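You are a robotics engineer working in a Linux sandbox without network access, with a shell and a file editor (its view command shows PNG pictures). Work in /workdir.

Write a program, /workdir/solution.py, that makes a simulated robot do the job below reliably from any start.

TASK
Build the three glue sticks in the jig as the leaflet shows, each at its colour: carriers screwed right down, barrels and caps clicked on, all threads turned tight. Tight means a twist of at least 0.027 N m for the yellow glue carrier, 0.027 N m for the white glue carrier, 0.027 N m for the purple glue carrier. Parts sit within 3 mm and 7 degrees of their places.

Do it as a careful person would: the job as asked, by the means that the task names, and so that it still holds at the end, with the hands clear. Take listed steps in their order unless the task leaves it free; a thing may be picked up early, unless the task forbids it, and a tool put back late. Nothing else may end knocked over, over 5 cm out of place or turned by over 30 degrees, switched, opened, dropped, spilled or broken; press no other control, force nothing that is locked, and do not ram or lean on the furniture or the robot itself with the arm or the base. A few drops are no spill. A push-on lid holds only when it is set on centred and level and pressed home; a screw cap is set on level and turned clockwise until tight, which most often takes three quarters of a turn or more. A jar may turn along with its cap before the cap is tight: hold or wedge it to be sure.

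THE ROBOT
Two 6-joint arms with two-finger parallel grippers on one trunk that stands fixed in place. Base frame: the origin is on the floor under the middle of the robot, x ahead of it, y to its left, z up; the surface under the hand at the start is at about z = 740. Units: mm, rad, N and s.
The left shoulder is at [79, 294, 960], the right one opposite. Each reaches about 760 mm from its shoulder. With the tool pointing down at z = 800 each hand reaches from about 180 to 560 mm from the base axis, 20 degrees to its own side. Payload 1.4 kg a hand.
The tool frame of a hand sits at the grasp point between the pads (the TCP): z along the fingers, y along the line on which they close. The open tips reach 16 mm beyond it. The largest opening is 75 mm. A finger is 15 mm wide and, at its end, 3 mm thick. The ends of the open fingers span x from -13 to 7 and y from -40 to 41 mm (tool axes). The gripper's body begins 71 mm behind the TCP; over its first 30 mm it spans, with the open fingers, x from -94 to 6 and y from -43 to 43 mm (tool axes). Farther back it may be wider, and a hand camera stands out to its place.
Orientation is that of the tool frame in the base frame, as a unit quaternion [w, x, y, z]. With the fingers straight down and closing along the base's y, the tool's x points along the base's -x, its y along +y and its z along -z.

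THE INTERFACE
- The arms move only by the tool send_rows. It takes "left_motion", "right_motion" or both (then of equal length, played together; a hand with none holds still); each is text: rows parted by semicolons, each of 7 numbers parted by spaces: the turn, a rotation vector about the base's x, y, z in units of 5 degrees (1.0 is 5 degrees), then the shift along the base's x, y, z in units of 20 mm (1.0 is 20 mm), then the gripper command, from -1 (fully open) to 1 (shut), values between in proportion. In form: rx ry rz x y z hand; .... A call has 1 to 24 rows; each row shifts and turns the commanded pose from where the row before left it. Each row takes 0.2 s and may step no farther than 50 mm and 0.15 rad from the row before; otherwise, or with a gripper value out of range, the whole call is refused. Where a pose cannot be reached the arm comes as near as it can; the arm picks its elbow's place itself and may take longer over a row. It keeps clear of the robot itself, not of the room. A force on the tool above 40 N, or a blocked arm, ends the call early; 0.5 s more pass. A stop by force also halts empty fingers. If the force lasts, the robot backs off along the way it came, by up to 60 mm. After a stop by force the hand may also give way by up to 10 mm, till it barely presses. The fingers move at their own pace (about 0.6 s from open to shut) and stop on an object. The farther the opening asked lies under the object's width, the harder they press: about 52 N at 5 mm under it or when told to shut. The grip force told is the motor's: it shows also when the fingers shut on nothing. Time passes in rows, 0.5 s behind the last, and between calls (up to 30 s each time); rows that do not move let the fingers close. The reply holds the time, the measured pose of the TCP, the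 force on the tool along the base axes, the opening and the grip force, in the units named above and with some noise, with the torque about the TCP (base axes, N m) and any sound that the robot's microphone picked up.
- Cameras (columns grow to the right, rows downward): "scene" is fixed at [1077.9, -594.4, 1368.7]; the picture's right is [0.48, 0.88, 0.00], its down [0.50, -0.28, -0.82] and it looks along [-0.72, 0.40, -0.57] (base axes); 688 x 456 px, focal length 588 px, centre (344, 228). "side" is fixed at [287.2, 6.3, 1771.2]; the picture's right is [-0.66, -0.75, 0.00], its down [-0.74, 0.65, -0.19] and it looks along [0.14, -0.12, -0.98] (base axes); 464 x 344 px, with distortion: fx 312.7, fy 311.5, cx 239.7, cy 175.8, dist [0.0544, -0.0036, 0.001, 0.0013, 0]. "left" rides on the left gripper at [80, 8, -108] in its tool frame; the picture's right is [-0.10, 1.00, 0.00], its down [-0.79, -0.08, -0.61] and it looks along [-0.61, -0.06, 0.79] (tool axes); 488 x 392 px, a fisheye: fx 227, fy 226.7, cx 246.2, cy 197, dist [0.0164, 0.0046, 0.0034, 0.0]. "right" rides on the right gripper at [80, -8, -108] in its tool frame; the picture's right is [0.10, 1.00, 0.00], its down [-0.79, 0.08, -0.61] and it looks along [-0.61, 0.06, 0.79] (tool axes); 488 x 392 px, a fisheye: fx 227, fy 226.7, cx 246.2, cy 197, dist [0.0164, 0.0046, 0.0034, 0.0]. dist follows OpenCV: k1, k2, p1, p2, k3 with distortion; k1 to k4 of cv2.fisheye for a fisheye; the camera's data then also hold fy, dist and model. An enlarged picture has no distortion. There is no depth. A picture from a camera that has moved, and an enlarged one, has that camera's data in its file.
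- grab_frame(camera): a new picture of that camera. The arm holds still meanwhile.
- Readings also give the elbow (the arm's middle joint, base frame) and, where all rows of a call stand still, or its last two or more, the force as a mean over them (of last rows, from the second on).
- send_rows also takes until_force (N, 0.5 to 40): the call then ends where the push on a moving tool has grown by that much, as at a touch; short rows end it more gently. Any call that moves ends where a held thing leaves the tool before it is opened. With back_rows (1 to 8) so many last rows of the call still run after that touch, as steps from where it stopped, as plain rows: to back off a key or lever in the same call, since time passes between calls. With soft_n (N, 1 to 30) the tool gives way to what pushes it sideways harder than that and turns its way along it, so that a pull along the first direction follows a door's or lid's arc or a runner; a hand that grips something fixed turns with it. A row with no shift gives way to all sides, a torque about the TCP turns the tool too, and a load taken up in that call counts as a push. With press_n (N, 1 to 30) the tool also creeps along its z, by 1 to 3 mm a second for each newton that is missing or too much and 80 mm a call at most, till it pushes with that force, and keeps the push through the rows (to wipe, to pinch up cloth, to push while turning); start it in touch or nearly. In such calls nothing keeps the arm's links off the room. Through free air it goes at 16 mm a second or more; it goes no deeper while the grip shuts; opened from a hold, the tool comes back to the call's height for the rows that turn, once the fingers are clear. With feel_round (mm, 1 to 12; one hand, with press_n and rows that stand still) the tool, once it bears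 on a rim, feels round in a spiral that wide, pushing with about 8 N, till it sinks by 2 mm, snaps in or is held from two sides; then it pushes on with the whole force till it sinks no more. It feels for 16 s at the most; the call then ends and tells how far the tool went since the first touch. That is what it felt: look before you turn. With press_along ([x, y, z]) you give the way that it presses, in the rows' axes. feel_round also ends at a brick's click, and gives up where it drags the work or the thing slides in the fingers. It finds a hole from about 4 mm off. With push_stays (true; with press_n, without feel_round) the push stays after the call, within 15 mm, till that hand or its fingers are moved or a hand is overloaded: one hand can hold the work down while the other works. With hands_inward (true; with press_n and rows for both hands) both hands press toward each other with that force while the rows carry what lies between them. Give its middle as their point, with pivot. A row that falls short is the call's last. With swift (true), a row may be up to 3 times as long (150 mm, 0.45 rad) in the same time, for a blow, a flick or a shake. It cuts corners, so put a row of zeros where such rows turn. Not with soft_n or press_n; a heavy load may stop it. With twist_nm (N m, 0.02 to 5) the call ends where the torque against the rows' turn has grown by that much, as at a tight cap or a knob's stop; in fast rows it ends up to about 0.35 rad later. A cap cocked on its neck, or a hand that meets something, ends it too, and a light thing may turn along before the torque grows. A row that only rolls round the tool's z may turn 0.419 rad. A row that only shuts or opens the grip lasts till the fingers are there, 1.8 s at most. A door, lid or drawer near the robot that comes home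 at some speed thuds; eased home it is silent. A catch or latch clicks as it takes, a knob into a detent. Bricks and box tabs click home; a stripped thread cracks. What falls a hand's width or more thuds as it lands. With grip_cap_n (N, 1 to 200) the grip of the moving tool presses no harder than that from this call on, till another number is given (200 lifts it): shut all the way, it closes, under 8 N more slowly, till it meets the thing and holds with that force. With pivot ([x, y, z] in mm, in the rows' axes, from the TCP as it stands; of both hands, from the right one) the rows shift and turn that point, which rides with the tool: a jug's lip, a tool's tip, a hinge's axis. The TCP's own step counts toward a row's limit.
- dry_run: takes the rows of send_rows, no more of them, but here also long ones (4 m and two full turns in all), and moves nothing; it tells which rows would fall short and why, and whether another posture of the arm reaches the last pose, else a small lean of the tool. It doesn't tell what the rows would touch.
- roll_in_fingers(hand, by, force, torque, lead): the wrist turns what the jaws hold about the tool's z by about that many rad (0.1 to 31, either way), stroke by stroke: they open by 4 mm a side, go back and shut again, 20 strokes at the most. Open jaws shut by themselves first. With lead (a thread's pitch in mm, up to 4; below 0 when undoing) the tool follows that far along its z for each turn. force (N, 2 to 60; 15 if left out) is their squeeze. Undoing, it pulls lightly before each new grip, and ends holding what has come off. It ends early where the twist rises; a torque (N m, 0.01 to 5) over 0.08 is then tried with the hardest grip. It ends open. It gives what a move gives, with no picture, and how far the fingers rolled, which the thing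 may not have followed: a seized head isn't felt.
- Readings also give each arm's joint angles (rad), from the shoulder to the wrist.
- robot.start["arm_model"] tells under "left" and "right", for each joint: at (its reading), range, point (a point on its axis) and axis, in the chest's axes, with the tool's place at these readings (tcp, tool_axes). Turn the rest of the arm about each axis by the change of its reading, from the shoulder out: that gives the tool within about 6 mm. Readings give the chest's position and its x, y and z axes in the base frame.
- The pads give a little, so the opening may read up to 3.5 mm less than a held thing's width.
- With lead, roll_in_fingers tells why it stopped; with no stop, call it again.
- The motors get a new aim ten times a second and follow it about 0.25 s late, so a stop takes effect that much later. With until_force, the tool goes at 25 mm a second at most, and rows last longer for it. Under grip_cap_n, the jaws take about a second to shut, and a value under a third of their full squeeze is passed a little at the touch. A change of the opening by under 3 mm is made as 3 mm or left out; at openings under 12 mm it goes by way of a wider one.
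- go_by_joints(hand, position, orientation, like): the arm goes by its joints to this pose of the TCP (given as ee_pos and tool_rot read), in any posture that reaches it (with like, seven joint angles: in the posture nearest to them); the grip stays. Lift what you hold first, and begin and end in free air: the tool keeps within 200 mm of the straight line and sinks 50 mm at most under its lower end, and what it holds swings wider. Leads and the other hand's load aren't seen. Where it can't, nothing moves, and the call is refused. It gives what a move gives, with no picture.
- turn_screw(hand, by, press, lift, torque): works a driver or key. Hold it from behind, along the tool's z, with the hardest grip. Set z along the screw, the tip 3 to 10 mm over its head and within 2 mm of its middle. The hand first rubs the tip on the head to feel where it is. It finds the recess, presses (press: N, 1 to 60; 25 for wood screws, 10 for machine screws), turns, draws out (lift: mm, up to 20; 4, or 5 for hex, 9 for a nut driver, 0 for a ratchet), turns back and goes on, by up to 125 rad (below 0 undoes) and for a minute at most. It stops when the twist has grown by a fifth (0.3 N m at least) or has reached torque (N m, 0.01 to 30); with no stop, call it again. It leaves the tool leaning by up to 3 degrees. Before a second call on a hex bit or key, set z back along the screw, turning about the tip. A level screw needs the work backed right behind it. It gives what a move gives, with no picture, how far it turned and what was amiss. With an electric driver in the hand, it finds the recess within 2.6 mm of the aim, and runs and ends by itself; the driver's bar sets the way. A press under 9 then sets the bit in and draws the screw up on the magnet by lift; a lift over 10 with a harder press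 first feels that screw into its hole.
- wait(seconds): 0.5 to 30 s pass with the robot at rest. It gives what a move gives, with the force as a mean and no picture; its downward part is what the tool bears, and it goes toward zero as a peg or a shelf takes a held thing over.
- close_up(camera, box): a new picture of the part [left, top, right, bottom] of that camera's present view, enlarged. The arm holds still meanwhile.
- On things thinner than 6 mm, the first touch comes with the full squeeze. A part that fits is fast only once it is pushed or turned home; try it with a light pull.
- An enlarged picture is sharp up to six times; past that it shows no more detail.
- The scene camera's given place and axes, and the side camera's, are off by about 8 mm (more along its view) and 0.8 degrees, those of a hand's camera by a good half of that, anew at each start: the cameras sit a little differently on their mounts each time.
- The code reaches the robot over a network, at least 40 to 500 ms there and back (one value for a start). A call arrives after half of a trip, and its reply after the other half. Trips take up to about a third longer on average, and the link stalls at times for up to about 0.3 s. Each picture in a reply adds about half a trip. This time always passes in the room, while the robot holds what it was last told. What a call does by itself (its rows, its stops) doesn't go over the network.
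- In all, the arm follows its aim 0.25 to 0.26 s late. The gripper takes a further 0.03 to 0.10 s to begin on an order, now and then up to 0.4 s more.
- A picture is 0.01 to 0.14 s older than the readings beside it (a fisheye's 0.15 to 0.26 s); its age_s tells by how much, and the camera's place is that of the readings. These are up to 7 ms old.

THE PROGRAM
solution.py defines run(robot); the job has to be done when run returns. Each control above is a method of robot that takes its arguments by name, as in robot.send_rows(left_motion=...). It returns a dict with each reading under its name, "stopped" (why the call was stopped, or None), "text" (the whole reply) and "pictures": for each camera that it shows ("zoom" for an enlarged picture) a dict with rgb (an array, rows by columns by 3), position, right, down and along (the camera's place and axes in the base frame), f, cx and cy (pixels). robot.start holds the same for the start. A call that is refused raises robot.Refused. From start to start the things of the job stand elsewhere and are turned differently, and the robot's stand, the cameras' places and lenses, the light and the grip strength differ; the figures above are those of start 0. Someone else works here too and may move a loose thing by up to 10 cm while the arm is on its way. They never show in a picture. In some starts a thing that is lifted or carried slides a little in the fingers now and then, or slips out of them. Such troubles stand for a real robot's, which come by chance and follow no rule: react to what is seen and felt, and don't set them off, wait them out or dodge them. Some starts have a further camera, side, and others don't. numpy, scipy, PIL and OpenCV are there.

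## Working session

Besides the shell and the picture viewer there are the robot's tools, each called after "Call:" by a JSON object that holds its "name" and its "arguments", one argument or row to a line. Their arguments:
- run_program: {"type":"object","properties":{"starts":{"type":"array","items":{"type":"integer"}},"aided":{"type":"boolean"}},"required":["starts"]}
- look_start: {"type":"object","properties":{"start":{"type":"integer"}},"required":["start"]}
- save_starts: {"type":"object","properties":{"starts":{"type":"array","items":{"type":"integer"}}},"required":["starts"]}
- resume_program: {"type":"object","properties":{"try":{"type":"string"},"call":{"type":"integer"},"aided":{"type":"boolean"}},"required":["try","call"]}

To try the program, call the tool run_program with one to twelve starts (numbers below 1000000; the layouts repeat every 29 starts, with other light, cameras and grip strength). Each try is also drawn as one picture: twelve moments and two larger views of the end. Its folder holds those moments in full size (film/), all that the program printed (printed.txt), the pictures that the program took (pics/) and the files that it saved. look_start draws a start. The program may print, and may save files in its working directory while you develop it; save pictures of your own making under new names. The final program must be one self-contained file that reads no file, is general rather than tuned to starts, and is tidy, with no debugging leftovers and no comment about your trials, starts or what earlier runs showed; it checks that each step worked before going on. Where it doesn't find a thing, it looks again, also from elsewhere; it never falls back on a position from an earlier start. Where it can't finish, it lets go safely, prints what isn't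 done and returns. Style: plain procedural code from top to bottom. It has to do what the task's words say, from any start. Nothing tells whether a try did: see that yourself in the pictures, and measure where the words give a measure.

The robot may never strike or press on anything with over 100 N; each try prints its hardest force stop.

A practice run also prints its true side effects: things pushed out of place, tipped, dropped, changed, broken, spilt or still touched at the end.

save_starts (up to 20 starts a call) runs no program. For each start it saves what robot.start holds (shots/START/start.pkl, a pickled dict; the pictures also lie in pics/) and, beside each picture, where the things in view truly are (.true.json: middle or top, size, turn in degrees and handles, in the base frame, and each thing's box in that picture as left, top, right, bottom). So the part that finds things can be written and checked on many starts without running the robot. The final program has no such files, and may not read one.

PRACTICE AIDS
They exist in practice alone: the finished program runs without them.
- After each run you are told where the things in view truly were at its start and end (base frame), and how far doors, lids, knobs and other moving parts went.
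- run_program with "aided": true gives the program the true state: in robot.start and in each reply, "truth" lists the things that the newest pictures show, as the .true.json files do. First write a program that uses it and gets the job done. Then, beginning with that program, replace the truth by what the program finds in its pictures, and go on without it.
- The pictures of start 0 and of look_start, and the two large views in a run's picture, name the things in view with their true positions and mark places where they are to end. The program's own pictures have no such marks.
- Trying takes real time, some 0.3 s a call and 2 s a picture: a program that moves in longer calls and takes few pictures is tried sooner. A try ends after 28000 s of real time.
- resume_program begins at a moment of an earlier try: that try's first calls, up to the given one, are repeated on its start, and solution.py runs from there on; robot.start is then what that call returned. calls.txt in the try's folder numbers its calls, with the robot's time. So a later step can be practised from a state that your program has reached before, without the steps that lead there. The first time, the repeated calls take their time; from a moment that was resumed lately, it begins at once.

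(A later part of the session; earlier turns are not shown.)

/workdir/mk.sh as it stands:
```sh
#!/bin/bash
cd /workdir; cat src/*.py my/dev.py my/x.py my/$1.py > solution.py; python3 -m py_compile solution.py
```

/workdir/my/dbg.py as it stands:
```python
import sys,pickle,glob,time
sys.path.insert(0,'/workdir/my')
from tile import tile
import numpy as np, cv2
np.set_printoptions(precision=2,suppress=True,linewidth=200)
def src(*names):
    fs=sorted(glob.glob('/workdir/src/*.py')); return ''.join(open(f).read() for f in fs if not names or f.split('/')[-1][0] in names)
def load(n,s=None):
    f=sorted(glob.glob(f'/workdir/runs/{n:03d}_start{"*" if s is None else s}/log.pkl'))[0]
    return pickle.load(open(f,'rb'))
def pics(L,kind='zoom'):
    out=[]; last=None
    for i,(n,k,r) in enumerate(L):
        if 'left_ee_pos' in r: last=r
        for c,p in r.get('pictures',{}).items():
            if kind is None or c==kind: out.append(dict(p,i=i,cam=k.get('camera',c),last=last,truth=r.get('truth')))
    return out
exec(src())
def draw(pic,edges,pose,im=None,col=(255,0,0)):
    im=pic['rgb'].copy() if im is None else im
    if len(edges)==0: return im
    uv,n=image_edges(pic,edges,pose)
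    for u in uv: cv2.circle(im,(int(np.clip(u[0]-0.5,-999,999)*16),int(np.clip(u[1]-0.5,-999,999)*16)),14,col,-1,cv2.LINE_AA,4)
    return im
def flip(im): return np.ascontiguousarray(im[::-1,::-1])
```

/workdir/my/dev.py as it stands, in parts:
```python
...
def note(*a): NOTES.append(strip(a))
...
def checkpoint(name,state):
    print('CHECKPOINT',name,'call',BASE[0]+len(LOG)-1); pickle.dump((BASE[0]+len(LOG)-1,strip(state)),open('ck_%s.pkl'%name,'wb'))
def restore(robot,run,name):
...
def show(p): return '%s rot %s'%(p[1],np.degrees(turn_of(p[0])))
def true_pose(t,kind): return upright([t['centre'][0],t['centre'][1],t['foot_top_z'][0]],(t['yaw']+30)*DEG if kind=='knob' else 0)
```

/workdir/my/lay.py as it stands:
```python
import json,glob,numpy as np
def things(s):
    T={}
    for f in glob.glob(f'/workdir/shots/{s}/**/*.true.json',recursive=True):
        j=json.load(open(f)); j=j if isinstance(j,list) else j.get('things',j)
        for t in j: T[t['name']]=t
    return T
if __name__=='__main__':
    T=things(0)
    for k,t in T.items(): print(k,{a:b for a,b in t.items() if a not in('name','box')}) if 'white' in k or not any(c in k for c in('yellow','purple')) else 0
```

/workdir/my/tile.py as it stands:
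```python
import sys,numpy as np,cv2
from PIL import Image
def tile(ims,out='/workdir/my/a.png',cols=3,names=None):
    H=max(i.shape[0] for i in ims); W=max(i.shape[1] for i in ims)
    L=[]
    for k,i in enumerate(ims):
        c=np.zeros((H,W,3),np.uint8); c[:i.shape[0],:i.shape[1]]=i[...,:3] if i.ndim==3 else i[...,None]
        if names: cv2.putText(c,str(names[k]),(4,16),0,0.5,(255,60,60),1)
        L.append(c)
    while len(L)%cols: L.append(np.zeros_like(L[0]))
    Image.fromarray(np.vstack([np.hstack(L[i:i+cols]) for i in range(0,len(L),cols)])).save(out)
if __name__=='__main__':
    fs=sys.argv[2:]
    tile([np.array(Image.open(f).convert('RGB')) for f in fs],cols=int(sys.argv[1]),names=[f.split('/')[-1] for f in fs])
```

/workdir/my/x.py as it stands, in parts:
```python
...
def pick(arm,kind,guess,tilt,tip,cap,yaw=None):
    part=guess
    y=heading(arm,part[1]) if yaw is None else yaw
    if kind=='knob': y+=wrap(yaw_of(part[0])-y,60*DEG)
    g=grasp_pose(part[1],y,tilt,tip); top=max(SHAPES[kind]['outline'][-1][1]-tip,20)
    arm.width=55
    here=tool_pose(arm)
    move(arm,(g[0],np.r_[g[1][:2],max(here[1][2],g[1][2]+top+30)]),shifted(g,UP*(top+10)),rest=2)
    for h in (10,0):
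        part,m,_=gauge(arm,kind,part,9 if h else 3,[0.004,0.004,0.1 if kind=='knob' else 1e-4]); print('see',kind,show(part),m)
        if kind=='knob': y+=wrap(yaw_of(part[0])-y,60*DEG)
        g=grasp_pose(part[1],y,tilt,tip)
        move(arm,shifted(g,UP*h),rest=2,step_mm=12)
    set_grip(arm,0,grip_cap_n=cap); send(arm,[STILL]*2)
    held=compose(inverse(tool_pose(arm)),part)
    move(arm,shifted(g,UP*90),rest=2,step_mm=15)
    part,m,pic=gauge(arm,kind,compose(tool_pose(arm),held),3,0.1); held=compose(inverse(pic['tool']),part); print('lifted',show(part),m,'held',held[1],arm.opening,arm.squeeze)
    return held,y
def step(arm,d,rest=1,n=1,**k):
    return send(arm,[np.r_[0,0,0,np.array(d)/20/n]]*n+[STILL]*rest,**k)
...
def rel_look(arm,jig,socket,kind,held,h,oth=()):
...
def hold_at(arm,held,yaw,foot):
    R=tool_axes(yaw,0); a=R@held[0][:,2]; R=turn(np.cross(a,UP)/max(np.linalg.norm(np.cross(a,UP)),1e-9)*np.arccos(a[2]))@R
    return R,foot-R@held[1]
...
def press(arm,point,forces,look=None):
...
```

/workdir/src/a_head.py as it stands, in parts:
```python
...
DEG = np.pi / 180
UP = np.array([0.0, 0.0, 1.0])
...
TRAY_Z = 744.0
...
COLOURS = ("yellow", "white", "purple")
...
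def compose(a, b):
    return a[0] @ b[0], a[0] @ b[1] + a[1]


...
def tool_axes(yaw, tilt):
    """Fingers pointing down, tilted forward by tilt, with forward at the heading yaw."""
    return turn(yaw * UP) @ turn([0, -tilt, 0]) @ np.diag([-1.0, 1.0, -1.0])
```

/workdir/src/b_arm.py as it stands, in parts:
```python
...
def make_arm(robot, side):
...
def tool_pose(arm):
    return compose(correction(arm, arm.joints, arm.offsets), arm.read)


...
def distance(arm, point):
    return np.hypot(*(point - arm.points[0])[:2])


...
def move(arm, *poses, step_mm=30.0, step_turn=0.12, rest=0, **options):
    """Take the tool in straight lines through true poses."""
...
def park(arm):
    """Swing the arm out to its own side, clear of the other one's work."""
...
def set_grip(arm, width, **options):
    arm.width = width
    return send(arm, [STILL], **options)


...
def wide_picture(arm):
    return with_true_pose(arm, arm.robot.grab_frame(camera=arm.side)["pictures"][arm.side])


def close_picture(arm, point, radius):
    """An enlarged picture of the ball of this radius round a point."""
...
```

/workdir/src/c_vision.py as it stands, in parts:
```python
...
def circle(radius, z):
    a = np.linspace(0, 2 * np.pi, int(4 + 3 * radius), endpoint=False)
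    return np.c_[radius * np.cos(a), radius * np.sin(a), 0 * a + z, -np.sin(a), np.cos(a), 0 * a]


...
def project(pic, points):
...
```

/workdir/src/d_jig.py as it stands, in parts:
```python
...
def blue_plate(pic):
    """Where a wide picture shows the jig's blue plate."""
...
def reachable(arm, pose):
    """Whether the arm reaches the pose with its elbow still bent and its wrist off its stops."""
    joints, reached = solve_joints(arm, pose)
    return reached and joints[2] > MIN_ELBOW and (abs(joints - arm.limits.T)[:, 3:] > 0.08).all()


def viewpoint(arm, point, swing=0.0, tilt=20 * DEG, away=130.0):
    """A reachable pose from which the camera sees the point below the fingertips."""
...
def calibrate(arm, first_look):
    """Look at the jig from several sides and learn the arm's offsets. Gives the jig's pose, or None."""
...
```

View /workdir/my/a.png

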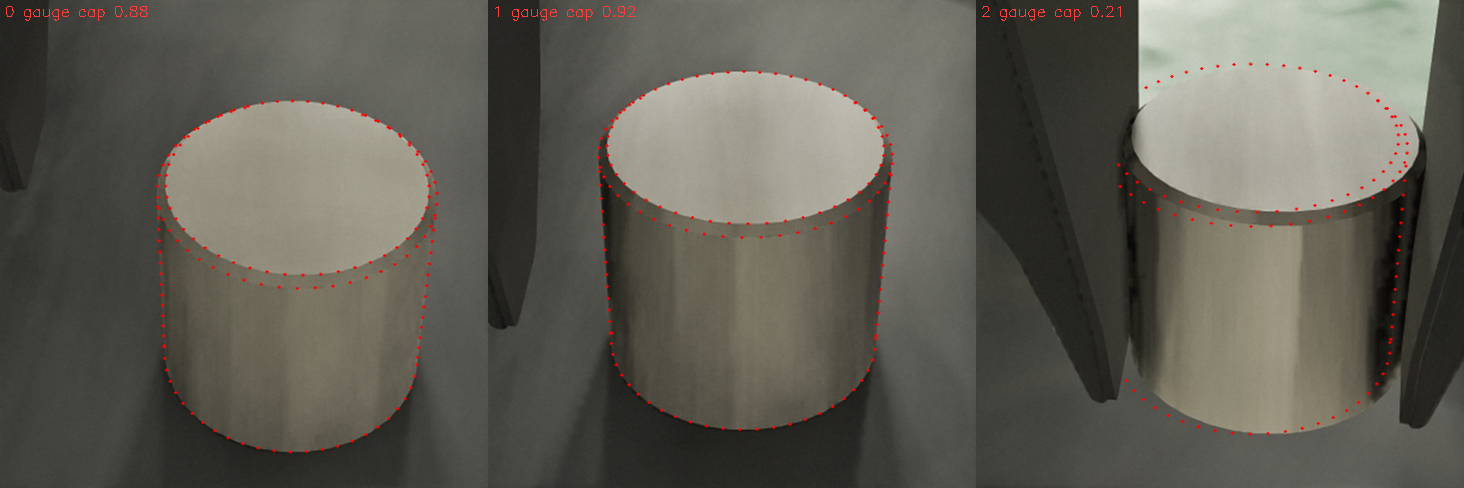

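```bash
cd /workdir && cat > my/e17.py <<'E'
def body(robot):
    arm,jig,T=restore(robot,'022_start3','barrel_on')
    robot.say=True
    step(arm,[0,0,50],n=2); arm.aim=arm.read
    arm.width=55
    sc=robot.start['pictures'].get('scene') or robot.grab_frame(camera='scene')['pictures']['scene']
    for yaw in (-30+90,-30):
        move(arm,(tool_axes(yaw*DEG,0),np.array([400,-330,900.])),rest=2)
        u=project(sc,tool_pose(arm)[1]+UP*100)
        p=robot.close_up(camera='scene',box=[int(u[0]-130),int(max(u[1]-100,0)),int(u[0]+130),int(u[1]+100)])['pictures']['zoom']
        note('hand','x',dict(p,tool=tool_pose(arm)),None,0)
    held,y=pick(arm,'cap',true_pose(T['white sample cap'],'cap'),30*DEG,10,30)
    oth=[('barrel',14)]
    here=compose(tool_pose(arm),held)[1]
    move(arm,hold_at(arm,held,0,np.r_[here[:2],875]),hold_at(arm,held,0,jig[1]+UP*120),hold_at(arm,held,0,jig[1]+UP*106),rest=2)
    for k in range(3):
        base,c,held=rel_look(arm,jig,0,'cap',held,104,oth)
        step(arm,base[1]+UP*102-c[1],rest=2)
    base,c,held=rel_look(arm,jig,0,'cap',held,104,oth)
    checkpoint('cap_over',(arm,jig,T,held))
    for k in range(8):
        step(arm,[0,0,-3],n=1,rest=2)
        base,c,held=rel_look(arm,jig,0,'cap',held,100-3*k,oth)
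        if arm.force[2]>4: break
    checkpoint('cap_touch',(arm,jig,T,held))
    def look():
        nonlocal held
        b,c,held=rel_look(arm,jig,0,'cap',held,88,oth)
    press(arm,c[1],range(6,40,3),look)
    set_grip(arm,55); step(arm,[0,0,30],n=2)
E
sed -i 's/    for h in (10,0):/    for h in (10,0):\n        arm.aim=arm.read/' my/x.py; ./mk.sh e17
cd my; python3 - <<'E'
from lay import *
import pickle
S={}
for s in range(29):
    T=things(s)
    for k,t in T.items(): S.setdefault(k,set()).add(tuple(t['size']))
for k,v in S.items(): print(k,v)
print(sorted(things(0).keys()))
E
```

```text
yellow twist knob {(27.0, 31.0, 61.0)}
yellow glue core {(24.0, 24.0, 68.0)}
white twist knob {(27.0, 31.0, 61.0)}
white glue core {(24.0, 24.0, 68.0)}
purple twist knob {(27.0, 31.0, 61.0)}
purple glue core {(24.0, 24.0, 68.0)}
yellow glue carrier {(25.0, 25.0, 12.0)}
yellow stick barrel {(31.0, 31.0, 84.0)}
yellow sample cap {(33.0, 33.0, 29.0)}
white glue carrier {(25.0, 25.0, 12.0)}
white stick barrel {(31.0, 31.0, 84.0)}
white sample cap {(33.0, 33.0, 29.0)}
purple glue carrier {(25.0, 25.0, 12.0)}
purple stick barrel {(31.0, 31.0, 84.0)}
purple sample cap {(33.0, 33.0, 29.0)}
kitting tray {(260.0, 250.0, 11.0)}
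['kitting tray', 'purple glue carrier', 'purple glue core', 'purple sample cap', 'purple stick barrel', 'purple twist knob', 'white glue carrier', 'white glue core', 'white sample cap', 'white stick barrel', 'white twist knob', 'yellow glue carrier', 'yellow glue core', 'yellow sample cap', 'yellow stick barrel', 'yellow twist knob']
```

Call:
{"name": "resume_program", "arguments": {
  "try": "022_start3",
  "call": 267,
  "aided": true
}}

```text
start 3: the program ran to its end; ended at 417 s after 45 calls; force stops 0; side effects: none; picture: runs/024_start3/film.png
truly, at the start (base frame, mm): yellow twist knob middle [465.0, 26.0, 774.0], turned -74.0 degrees; yellow glue core middle [562.0, -24.0, 778.0], turned -74.0 degrees; white twist knob middle [485.0, -46.0, 774.0], turned -74.0 degrees; white glue core middle [521.0, 121.0, 778.0], turned -74.0 degrees; purple twist knob middle [444.0, 98.0, 774.0], turned -74.0 degrees; purple glue core middle [541.0, 49.0, 778.0], turned -74.0 degrees; yellow glue carrier middle [409.0, -68.0, 750.0], turned -74.0 degrees; yellow stick barrel middle [521.0, -604.0, 786.0], turned -107.0 degrees; yellow sample cap middle [389.0, -643.0, 758.0], turned -107.0 degrees; white glue carrier middle [388.0, 4.0, 750.0], turned -74.0 degrees; white stick barrel middle [542.0, -533.0, 786.0], turned -107.0 degrees; white sample cap middle [432.0, -499.0, 758.0], turned -107.0 degrees; purple glue carrier middle [367.0, 76.0, 750.0], turned -74.0 degrees; purple stick barrel middle [499.0, -676.0, 786.0], turned -107.0 degrees; purple sample cap middle [411.0, -571.0, 758.0], turned -107.0 degrees; kitting tray middle [465.0, 26.0, 745.0], turned -74.0 degrees
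truly, at the end (base frame, mm): yellow twist knob middle [466.0, 26.0, 774.0], turned -73.0 degrees; yellow glue core middle [564.0, -24.0, 778.0], turned -73.0 degrees; white twist knob middle [520.0, -300.0, 782.0], turned -90.0 degrees; purple twist knob middle [445.0, 97.0, 774.0], turned -73.0 degrees; purple glue core middle [543.0, 48.0, 778.0], turned -73.0 degrees; yellow glue carrier middle [411.0, -69.0, 750.0], turned -73.0 degrees; yellow stick barrel middle [521.0, -604.0, 786.0], turned -107.0 degrees; yellow sample cap middle [389.0, -643.0, 758.0], turned -107.0 degrees; white stick barrel middle [520.0, -300.0, 808.0], turned -81.0 degrees; white sample cap middle [520.0, -300.0, 850.0], turned -78.0 degrees; purple glue carrier middle [368.0, 75.0, 750.0], turned -73.0 degrees; purple stick barrel middle [499.0, -676.0, 786.0], turned -107.0 degrees; purple sample cap middle [411.0, -571.0, 758.0], turned -107.0 degrees; leaflet middle [802.0, -369.0, 873.0], turned -103.0 degrees; kitting tray middle [463.0, -587.0, 745.0], turned -107.0 degrees; kitting tray middle [466.0, 25.0, 745.0], turned -73.0 degrees
```

```bash
cd /workdir && cat runs/024*/out.txt | cut -c1-180; cd my; python3 - <<'E'
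from dbg import *
N=pickle.load(open('/workdir/runs/024_start3/notes.pkl','rb'))
ims=[]
for n in N[:2]:
    pic=n[2]; im=pic['rgb'].copy(); R,p=pic['tool']
    for q in ([0,0,0],[80,-8,-108],[0,0,-71],[-94,0,-71],[0,0,-200]):
        u=project(pic,R@q+p); cv2.circle(im,(int(u[0]),int(u[1])),3,(255,0,0),-1)
    ims.append(im); print(im.shape,pic['f'],np.linalg.norm(p-pic['position']))
tile(ims,cols=2)
E
```

```text
  [1 367s] send_rows r {} [505.8, -301.9, 927.2] F [0.0, 0.8, -0.5] T [-0.04, -0.06, -0.01] op 54.7 0.1  stops so far: 1, the hardest at 41 N
  [3 370s] send_rows r {} [409.0, -328.0, 900.2] F [-4.4, 0.1, -1.0] T [0.01, -0.04, 0.0] op 54.7 0.1  stops so far: 1, the hardest at 41 N
  [5 374s] send_rows r {} [407.2, -329.4, 899.1] F [-0.9, 1.0, -0.7] T [-0.02, 0.02, -0.02] op 54.7 0.0  stops so far: 1, the hardest at 41 N
  [7 377s] send_rows r {} [432.8, -498.1, 803.9] F [0.3, -0.5, 0.7] T [0.01, -0.03, -0.02] op 54.7 0.2  stops so far: 1, the hardest at 41 N
see cap [ 423.41 -502.29  745.36] rot [-0.59  0.08 -0.  ] 0.9791666666666666
  [9 379s] send_rows r {} [427.6, -501.8, 786.1] F [0.7, -0.2, 0.6] T [-0.01, 0.04, 0.02] op 54.7 0.0  stops so far: 1, the hardest at 41 N
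see cap [ 422.18 -503.56  745.6 ] rot [-0.68  0.08 -0.  ] 0.9142857142857143
  [11 380s] send_rows r {} [425.4, -502.7, 774.2] F [0.2, 0.0, 1.2] T [0.03, 0.02, -0.02] op 54.7 0.1  stops so far: 1, the hardest at 41 N
  [12 382s] send_rows r {'grip_cap_n': 30} [425.1, -502.6, 773.7] F [-0.7, 1.1, 1.0] T [0.0, 0.0, 0.0] op 32.0 28.9  stops so far: 1, the hardest at 41 N
  [13 383s] send_rows r {} [425.2, -502.6, 773.7] F [-1.2, 1.1, 0.5] T [0.0, -0.02, 0.01] op 32.0 28.7  stops so far: 1, the hardest at 41 N
  [14 386s] send_rows r {} [424.6, -505.6, 863.7] F [-0.5, 0.5, -0.8] T [-0.04, -0.01, -0.02] op 32.0 28.8  stops so far: 1, the hardest at 41 N
lifted [ 422.57 -506.03  836.04] rot [-0.77  0.2  -0.22] 0.8899082568807339 held [ 6.14 -0.21 24.84] 32.0 28.8
  [16 390s] send_rows r {} [514.1, -302.2, 887.8] F [0.3, -0.1, 1.8] T [0.02, 0.02, 0.02] op 32.0 28.5  stops so far: 1, the hardest at 41 N
   REL cap [ -1.13  -0.19 107.47] lean [ 0.27 -0.13] m 0.93 0.94 base [ 513.59 -302.89  752.5 ] held [ 6.23 -0.17 24.73]
  [18 391s] send_rows r {} [515.2, -301.7, 882.4] F [0.0, 0.2, 0.3] T [0.02, 0.03, 0.02] op 32.0 28.8  stops so far: 1, the hardest at 41 N
   REL cap [  0.19  -0.31 102.2 ] lean [ 0.26 -0.06] m 0.89 0.94 base [ 513.68 -302.54  752.67] held [ 6.27 -0.15 24.64]
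  [20 393s] send_rows r {} [515.1, -301.3, 881.5] F [1.0, 0.0, 1.2] T [0.01, 0.01, 0.04] op 32.0 29.0  stops so far: 1, the hardest at 41 N
   REL cap [ -0.36  -0.28 101.19] lean [ 0.25 -0.09] m 0.93 0.94 base [ 513.86 -302.13  752.65] held [ 6.23 -0.16 24.73]
  [22 394s] send_rows r {} [515.6, -300.9, 881.9] F [0.7, -0.7, 0.6] T [0.01, -0.03, 0.04] op 32.0 28.1  stops so far: 1, the hardest at 41 N
   REL cap [  0.06  -0.3  101.47] lean [ 0.19 -0.09] m 0.88 0.91 base [ 513.85 -301.64  752.87] held [ 6.27 -0.16 24.65]
CHECKPOINT cap_over call 290
  [24 396s] send_rows r {} [515.9, -300.8, 879.2] F [-1.8, -0.8, 0.4] T [0.01, -0.02, 0.05] op 32.0 28.2  stops so far: 1, the hardest at 41 N
   REL cap [ 0.94 -0.28 98.82] lean [ 0.21 -0.08] m 0.92 0.93 base [ 513.58 -301.35  752.54] held [ 6.04 -0.22 24.94]
  [26 398s] send_rows r {} [516.8, -300.7, 877.2] F [1.3, -0.4, 4.1] T [0.03, 0.1, 0.04] op 32.0 28.6  stops so far: 1, the hardest at 41 N
   REL cap [ 1.88 -0.25 97.19] lean [-0.19 -0.18] m 0.84 0.94 base [ 513.31 -301.45  752.  ] held [ 6.27 -0.18 24.64]
CHECKPOINT cap_touch call 294
  [28 400s] send_rows r {} [506.8, -301.1, 869.2] F [2.1, -0.5, 1.7] T [0.03, -0.01, -0.01] op 32.0 28.7  stops so far: 1, the hardest at 41 N
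   f 6 moved [-9.79 -0.38 -7.57] [-0.12  2.49  0.04] aim [-14.01  -0.17  -8.76] [-0.05  3.64 -0.06]
   REL cap [-8.95  0.08 89.44] lean [ 2.25 -0.03] m 0.88 0.94 base [ 512.94 -302.38  752.48] held [ 6.26 -0.18 24.61]
  [30 402s] send_rows r {} [508.6, -301.0, 864.4] F [-0.8, 0.7, 5.7] T [-0.04, -0.02, 0.0] op 32.0 28.8  stops so far: 1, the hardest at 41 N
   f 9 moved [ -7.99  -0.28 -12.37] [-0.24  1.79  0.12] aim [-21.25  -0.25 -20.11] [-0.08  5.46 -0.09]
   REL cap [-5.81 -0.58 85.67] lean [1.58 0.1 ] m 0.87 0.93 base [ 511.9  -301.81  751.14] held [ 6.27 -0.2  24.64]
  [32 404s] send_rows r {} [512.0, -301.6, 861.6] F [-1.3, 0.3, 12.3] T [0.02, -0.1, 0.01] op 32.0 28.4  stops so far: 1, the hardest at 41 N
   f 12 moved [ -4.59  -0.88 -15.17] [-0.22  1.43  0.12] aim [-28.59  -0.33 -28.9 ] [-0.11  7.28 -0.11]
   REL cap [ 0.06 -0.1  84.32] lean [1.13 0.03] m 0.87 0.92 base [ 509.8  -302.67  749.86] held [ 6.06 -0.14 24.83]
  [34 406s] send_rows r {} [511.8, -302.2, 859.4] F [-0.2, 0.7, 17.6] T [-0.02, -0.07, -0.02] op 32.0 29.1  heard: snap | stops so far: 1, the hardest at 41 N
   f 15 moved [ -4.79  -1.48 -17.37] [-0.08  1.33  0.04] aim [-35.99  -0.41 -34.99] [-0.14  9.1  -0.14]
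   REL cap [ 1.26  0.05 83.28] lean [ 1.08 -0.13] m 0.83 0.91 base [ 508.27 -303.1   748.51] held [ 6.19 -0.16 24.68]
  [36 408s] send_rows r {} [515.3, -302.3, 860.6] F [-4.1, -0.4, 14.1] T [0.0, 0.04, 0.03] op 32.0 28.7  stops so far: 1, the hardest at 41 N
   f 7.5 moved [ -1.29  -1.58 -16.17] [-0.05  0.6   0.04] aim [-17.77  -0.21 -28.18] [-0.07  4.55 -0.07]
   REL cap [ 1.74 -0.09 83.39] lean [ 0.76 -0.16] m 0.86 0.94 base [ 511.49 -303.15  749.87] held [ 6.37 -0.15 24.47]
  [38 411s] send_rows r {} [516.4, -303.0, 862.5] F [-4.2, 0.9, 7.2] T [-0.02, 0.12, 0.0] op 32.0 28.3  stops so far: 1, the hardest at 41 N
   f 1.5 moved [ -0.19  -2.28 -14.27] [-0.01  0.24 -0.07] aim [ -3.51  -0.04 -18.31] [-0.01  0.91 -0.02]
   REL cap [ 1.5  -0.24 83.54] lean [ 0.62 -0.2 ] m 0.83 0.95 base [ 513.22 -303.9   751.6 ] held [ 6.39 -0.18 24.48]
  [40 413s] send_rows r {} [516.1, -302.8, 863.3] F [-2.7, 1.0, 4.1] T [0.0, 0.1, -0.03] op 32.0 28.3  stops so far: 1, the hardest at 41 N
   f 0 moved [ -0.49  -2.08 -13.47] [-0.03  0.02  0.04] aim [  0.     0.   -14.13] [-0.  0. -0.]
   REL cap [ 1.04 -0.28 83.65] lean [ 0.41 -0.17] m 0.82 0.93 base [ 513.37 -303.52  752.02] held [ 6.45 -0.16 24.44]
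  [42 414s] send_rows r {} [516.4, -302.0, 863.6] F [0.3, 0.2, 2.4] T [-0.01, 0.06, 0.01] op 32.0 28.9  stops so far: 1, the hardest at 41 N
   f 0 moved [ -0.19  -1.28 -13.17] [-0.07  0.13  0.15] aim [  0.     0.   -13.59] [-0.  0. -0.]
   REL cap [ 1.09 -0.27 83.72] lean [ 0.41 -0.24] m 0.82 0.94 base [ 513.35 -302.64  752.27] held [ 6.43 -0.14 24.42]
  [44 416s] send_rows r {} [516.4, -302.0, 863.0] F [0.3, -0.4, 0.9] T [0.0, 0.06, 0.04] op 55.1 0.0  stops so far: 1, the hardest at 41 N
  [45 417s] send_rows r {} [517.0, -302.1, 891.9] F [0.5, -0.2, -1.0] T [-0.01, 0.02, 0.01] op 55.1 0.0  stops so far: 1, the hardest at 41 N
(456, 688, 3) 1269.8 1249.5997720384094
(456, 688, 3) 1269.8 1251.182870218193
```

View /workdir/my/a.png

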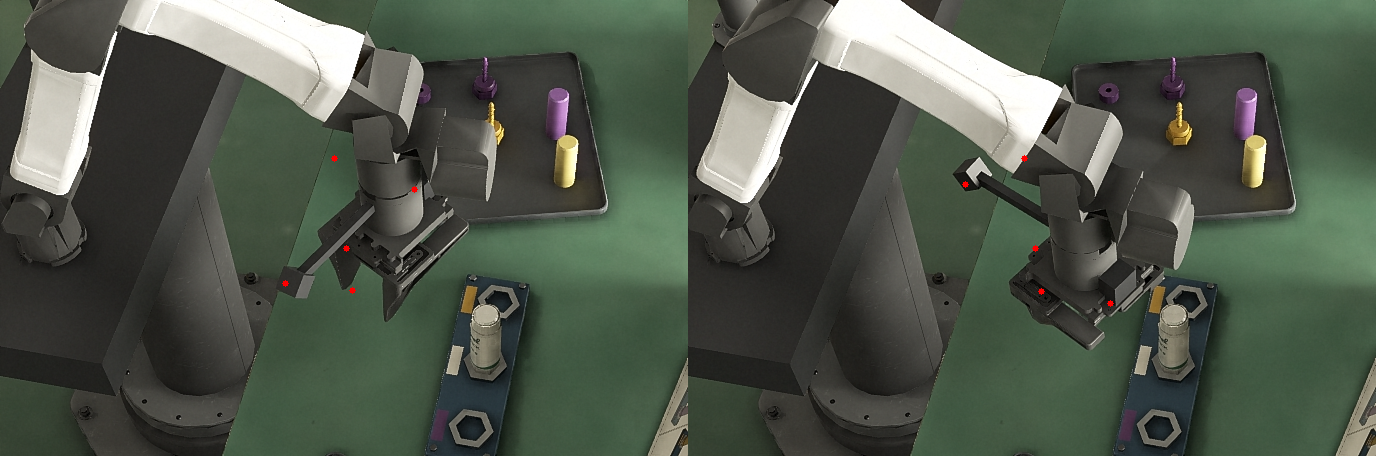

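```bash
cd /workdir/my && cat > reach.py <<'E'
from dbg import *
from lay import things
class Rb: pass
def setup(s):
    r=Rb(); r.start=pickle.load(open(f'/workdir/shots/{s}/start.pkl','rb')); return r,make_arm(r,'right'),make_arm(r,'left')
NAMES={'knob':'twist knob','carrier':'glue carrier','core':'glue core','barrel':'stick barrel','cap':'sample cap'}
if __name__=='__main__':
  for s in range(29):
    r,R,L=setup(s); T=things(s); jig=blue_plate(r.start['pictures']['scene'])
    out='%2d jig %s sock %s'%(s,jig[:2],[int(distance(R,jig+[0,y,0])) for y in(80,0,-80)])
    for k in NAMES:
        out+=' %s %s'%(k[:3],sorted(int(distance(R,np.array(T[c+' '+NAMES[k]]['centre']))) for c in COLOURS))
    print(out,R.points[0],L.points[0][:2],'side' in r.start['pictures'])
E
python3 reach.py; python3 - <<'E'
import sys; sys.path.insert(0,'/workdir/my')
from reach import *
r,R,L=setup(3)
print(R.limits.T, R.at); print(R.points); print(R.axes); print(R.tool_at)
for z in (770,800,850,900,950):
    print(z,[max(d for d in range(300,760,5) if reachable(R,(tool_axes(0,t*DEG),np.array([R.points[0][0]+d,R.points[0][1],z])))) for t in (10,15,20,25,30,35,40,45,50)])
E
```

```text
 0 jig [ 488. -208.] sock [461, 437, 428] kno [496, 562, 629] car [460, 531, 603] cor [540, 601, 665] bar [490, 507, 533] cap [376, 398, 431] [  59.78 -299.92  919.1 ] [ 60.02 300.08] True
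 1 jig [ 508. -104.] sock [526, 489, 462] kno [593, 660, 730] car [561, 632, 705] cor [633, 696, 763] bar [485, 487, 494] cap [370, 373, 383] [  59.98 -300.02  919.1 ] [ 60.22 299.98] True
 2 jig [412. -84.] sock [460, 413, 377] kno [543, 576, 617] car [470, 509, 556] cor [616, 646, 683] bar [411, 416, 420] cap [296, 303, 308] [  59.98 -300.12  919.1 ] [ 60.22 299.88] True
 3 jig [ 524. -304.] sock [470, 464, 471] kno [495, 519, 553] car [419, 447, 485] cor [572, 594, 624] bar [535, 552, 578] cap [421, 443, 475] [  59.98 -299.92  918.9 ] [ 60.22 300.08] True
 4 jig [ 420. -132.] sock [437, 397, 370] kno [545, 579, 622] car [474, 513, 560] cor [619, 650, 687] bar [404, 430, 465] cap [294, 328, 373] [  59.78 -299.82  919.2 ] [ 60.02 300.18] True
 5 jig [ 404. -156.] sock [410, 373, 350] kno [566, 594, 630] car [491, 523, 564] cor [642, 667, 699] bar [398, 404, 407] cap [283, 291, 295] [  59.88 -299.92  919.1 ] [ 60.12 300.08] True
 6 jig [ 516. -140.] sock [515, 483, 463] kno [563, 632, 701] car [533, 605, 678] cor [601, 666, 732] bar [463, 492, 531] cap [356, 393, 440] [  59.78 -300.12  919.  ] [ 60.02 299.88] True
 7 jig [ 580. -196.] sock [551, 530, 520] kno [538, 596, 658] car [489, 552, 619] cor [594, 647, 705] bar [563, 571, 589] cap [449, 459, 481] [  59.78 -300.12  919.2 ] [ 60.02 299.88] True
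 8 jig [568. -76.] sock [592, 555, 528] kno [597, 642, 691] car [532, 582, 635] cor [665, 706, 751] bar [485, 486, 499] cap [371, 372, 389] [  59.78 -300.02  919.1 ] [ 60.02 299.98] True
 9 jig [460. -84.] sock [497, 454, 422] kno [515, 580, 648] car [478, 548, 618] cor [562, 622, 685] bar [397, 426, 466] cap [290, 328, 378] [  59.78 -300.02  919.1 ] [ 60.02 299.98] True
10 jig [ 520. -288.] sock [469, 460, 465] kno [491, 553, 618] car [448, 515, 584] cor [542, 599, 660] bar [542, 571, 610] cap [435, 471, 517] [  59.88 -299.92  919.1 ] [ 60.12 300.08] True
11 jig [ 564. -104.] sock [574, 540, 517] kno [612, 678, 746] car [577, 647, 718] cor [655, 717, 782] bar [508, 522, 545] cap [394, 411, 440] [  59.98 -300.02  919.  ] [ 60.22 299.98] True
12 jig [ 428. -116.] sock [453, 411, 382] kno [503, 571, 640] car [471, 543, 615] cor [545, 608, 673] bar [387, 404, 434] cap [273, 296, 336] [  59.68 -300.02  919.1 ] [ 59.92 299.98] True
13 jig [ 452. -204.] sock [429, 403, 392] kno [578, 646, 715] car [547, 619, 691] cor [617, 681, 748] bar [452, 466, 492] cap [338, 357, 389] [  60.08 -300.02  919.3 ] [ 60.32 299.98] True
14 jig [580. -68.] sock [606, 569, 541] kno [608, 674, 742] car [572, 643, 714] cor [650, 713, 777] bar [504, 527, 559] cap [393, 422, 462] [  60.08 -299.92  919.  ] [ 60.32 300.08] True
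15 jig [ 560. -148.] sock [551, 522, 505] kno [609, 656, 708] car [546, 599, 656] cor [674, 717, 765] bar [497, 517, 546] cap [385, 410, 446] [  59.88 -299.92  919.1 ] [ 60.12 300.08] True
16 jig [ 540. -240.] sock [500, 483, 480] kno [507, 551, 602] car [442, 492, 548] cor [576, 615, 661] bar [475, 530, 589] cap [401, 465, 532] [  59.88 -300.02  919.2 ] [ 60.12 299.98] True
17 jig [ 484. -212.] sock [456, 433, 424] kno [506, 566, 630] car [460, 525, 593] cor [559, 615, 673] bar [499, 521, 552] cap [388, 415, 454] [  59.9 -300.   919.2] [ 59.9 300. ] True
18 jig [ 532. -208.] sock [502, 480, 472] kno [555, 611, 671] car [502, 563, 627] cor [614, 665, 720] bar [487, 518, 558] cap [381, 420, 468] [  59.98 -299.92  919.1 ] [ 60.22 300.08] True
19 jig [ 452. -152.] sock [453, 419, 398] kno [559, 617, 678] car [509, 572, 637] cor [616, 669, 725] bar [474, 480, 496] cap [360, 366, 389] [  59.78 -300.02  919.1 ] [ 60.02 299.98] True
20 jig [ 460. -100.] sock [488, 447, 417] kno [550, 615, 682] car [513, 582, 653] cor [595, 656, 719] bar [408, 415, 435] cap [293, 302, 329] [  59.98 -299.92  919.1 ] [ 60.22 300.08] True
21 jig [ 464. -108.] sock [487, 447, 419] kno [631, 669, 712] car [562, 603, 651] cor [705, 738, 777] bar [473, 475, 482] cap [358, 360, 370] [  59.68 -299.92  919.2 ] [ 59.92 300.08] True
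22 jig [ 516. -184.] sock [496, 470, 457] kno [519, 568, 623] car [459, 513, 572] cor [584, 628, 677] bar [458, 494, 538] cap [356, 402, 456] [  59.88 -300.02  919.1 ] [ 60.12 299.98] True
23 jig [ 512. -152.] sock [506, 475, 457] kno [535, 584, 640] car [475, 530, 590] cor [599, 644, 694] bar [528, 532, 547] cap [413, 418, 437] [  59.9 -300.   919. ] [ 59.9 300. ] True
24 jig [ 476. -200.] sock [453, 427, 416] kno [517, 581, 647] car [477, 547, 618] cor [564, 623, 686] bar [502, 520, 547] cap [389, 412, 445] [  60.2 -299.9  919.1] [ 60.2 300.1] True
25 jig [ 524. -204.] sock [496, 473, 464] kno [549, 565, 591] car [470, 489, 518] cor [628, 642, 665] bar [547, 568, 598] cap [436, 462, 498] [  59.98 -300.12  919.2 ] [ 60.22 299.88] True
26 jig [ 468. -248.] sock [428, 411, 409] kno [550, 579, 616] car [475, 508, 550] cor [625, 652, 684] bar [491, 543, 600] cap [412, 473, 538] [  59.88 -300.02  919.1 ] [ 60.12 299.98] True
27 jig [ 504. -156.] sock [497, 466, 448] kno [572, 619, 672] car [510, 563, 621] cor [638, 681, 729] bar [498, 501, 515] cap [383, 387, 405] [  59.88 -300.02  919.1 ] [ 60.12 299.98] True
28 jig [ 532. -204.] sock [503, 481, 472] kno [524, 578, 638] car [470, 531, 595] cor [582, 633, 687] bar [561, 564, 568] cap [446, 451, 455] [  59.88 -300.12  919.2 ] [ 60.12 299.88] True
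[[-2.58 -1.54  0.03 -1.54  0.03 -2.06]
 [ 3.02  2.06  3.05  1.54  3.11  2.06]] [-0.63  0.08  1.63  1.42  1.58 -0.63]
[[  59.98 -299.92  918.9 ]
 [  76.18 -311.63  959.8 ]
 [  93.87 -324.54 1222.9 ]
 [ 296.91 -472.22 1247.6 ]
 [ 329.1  -495.73 1173.8 ]
 [ 297.21 -472.82 1138.3 ]]
[[ 0.    0.    1.  ]
 [ 0.59  0.81  0.  ]
 [ 0.59  0.81  0.  ]
 [ 0.59  0.81  0.  ]
 [-0.81  0.59 -0.01]
 [ 0.   -0.01 -1.  ]]
(array([[-1.  ,  0.  ,  0.  ],
       [ 0.  ,  1.  , -0.01],
       [-0.  , -0.01, -1.  ]]), array([ 253.21, -473.8 , 1007.3 ]))
770 [525, 545, 565, 585, 610, 630, 650, 665, 685]
800 [520, 540, 560, 585, 605, 625, 645, 665, 685]
850 [510, 530, 550, 575, 595, 615, 640, 660, 675]
900 [490, 515, 535, 560, 580, 605, 625, 645, 665]
950 [465, 490, 515, 535, 560, 585, 605, 630, 650]
```

```bash
cd /workdir && cat my/e9.py my/e10.py my/e11.py; cat > my/e18.py <<'E'
def tiles(arm,centre,tag):
    move(arm,viewpoint(arm,centre,tilt=12*DEG,away=270),rest=2)
    note('wide',tag,wide_picture(arm),None,0)
    for d in ([-70,-70],[-70,70],[70,-70],[70,70]):
        c=centre+[*d,25]
        pic=close_picture(arm,c,105); note('tile',tag,dict(pic,centre=c),None,0)
def body(robot):
    right,left=make_arm(robot,'right'),make_arm(robot,'left')
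    park(left)
    jig=calibrate(right,blue_plate(robot.start['pictures']['scene']))
    note('label','jig',close_picture(right,jig[1],125),jig,0)
    c=np.r_[jig[1][:2],TRAY_Z]
    tiles(right,c+[-25,290,0],'RL'); tiles(right,c+[-25,-290,0],'RR')
    park(right)
    jl=calibrate(left,jig[1]); print('left jig',jl and show(jl))
    tiles(left,c+[-25,290,0],'LL')
    park(left)
    checkpoint('cal',(right,left,jig,jl))
E
./mk.sh e18
```

```text
def body(robot):
    arm,jig,T,axis,h=restore(robot,'015_start3','five')
    robot.say=True
    tilt=15*DEG
    def at(yaw,h): return grasp_pose(axis+UP*h,yaw*DEG,tilt,2.5)
    h=37.0; y0=48
    t0=time.time()
    for i in range(5):
        move(arm,*[at(y,h-1.0-7*(y0-y)/360) for y in range(y0,-81,-8)],rest=1,step_turn=0.149)
        h-=7*(y0+80)/360
        set_grip(arm,36)
        stack_look(arm,jig,0,'carrier',h-3.7)
        y0=80
        move(arm,*[at(y,h) for y in range(-80,81,8)],rest=2,step_turn=0.149)
        stack_look(arm,jig,0,'carrier',h-3.7)
        set_grip(arm,0,grip_cap_n=6)
        print('h',h,time.time()-t0)
    checkpoint('low',(arm,jig,T,axis,h))
    for y in range(72,-81,-8):
        move(arm,at(y,max(19.6,h-7*(y0-y)/360)-1),rest=1,step_turn=0.149)
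    set_grip(arm,36)
    stack_look(arm,jig,0,'carrier',16)
def body(robot):
    arm,jig,T,axis,h=restore(robot,'016_start3','low')
    tilt=15*DEG
    def at(yaw,h): return grasp_pose(axis+UP*h,yaw*DEG,tilt,2.5)
    def stroke(y0,y1,h):
        ts=[]
        for y in range(y0,y1-1,-8):
            r=move(arm,at(y,h),rest=1,step_turn=0.149); ts.append(r['right_torque'][2])
        print('squeeze',arm.squeeze,arm.opening,'T',ts,'mean %.3f'%np.mean(ts[len(ts)//2:]))
    stroke(72,-24,19.5)
    for cap in (2,3,4,5,10,15,25,45):
        set_grip(arm,36)
        move(arm,*[at(y,19.8) for y in range(-24,49,8)],rest=2,step_turn=0.149)
        set_grip(arm,0,grip_cap_n=cap)
        print('cap',cap); stroke(40,-24,19.5)
    set_grip(arm,36)
    stack_look(arm,jig,0,'carrier',16)
def body(robot):
    arm,jig,T,axis,h=restore(robot,'016_start3','low')
    tilt=15*DEG
    def at(yaw,h): return grasp_pose(axis+UP*h,yaw*DEG,tilt,2.5)
    move(arm,*[at(y,19.5) for y in range(72,-25,-8)],rest=2,step_turn=0.149)
    robot.say=True
    set_grip(arm,55); step(arm,[0,0,70],n=3)
    held,y=pick(arm,'core',true_pose(T['white glue core'],'core'),38*DEG,40,15)
    move(arm,hold_at(arm,held,0,jig[1]+UP*90),hold_at(arm,held,0,jig[1]+UP*66),rest=2)
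    base,c,held=rel_look(arm,jig,0,'core',held,66,[('carrier',20)])
    move(arm,hold_at(arm,held,0,base[1]+UP*64),rest=2)
    base,c,held=rel_look(arm,jig,0,'core',held,64,[('carrier',20)])
    checkpoint('core_over',(arm,jig,T,held))
    for i in range(14):
        r=step(arm,[0,0,-3])
        if i%3==2: base,c,held=rel_look(arm,jig,0,'core',held,64-3*i,[('carrier',20)])
        if arm.read[1][2]-arm.aim[1][2]>3.5 or r['stopped']: break
    base,c,held=rel_look(arm,jig,0,'core',held,64-3*i,[('carrier',20)])
    step(arm,[0,0,3])
    set_grip(arm,50); step(arm,[0,0,50],n=3)
    views(arm,jig,'core',32,[('carrier',20)])
    checkpoint('core_on',(arm,jig,T))
```

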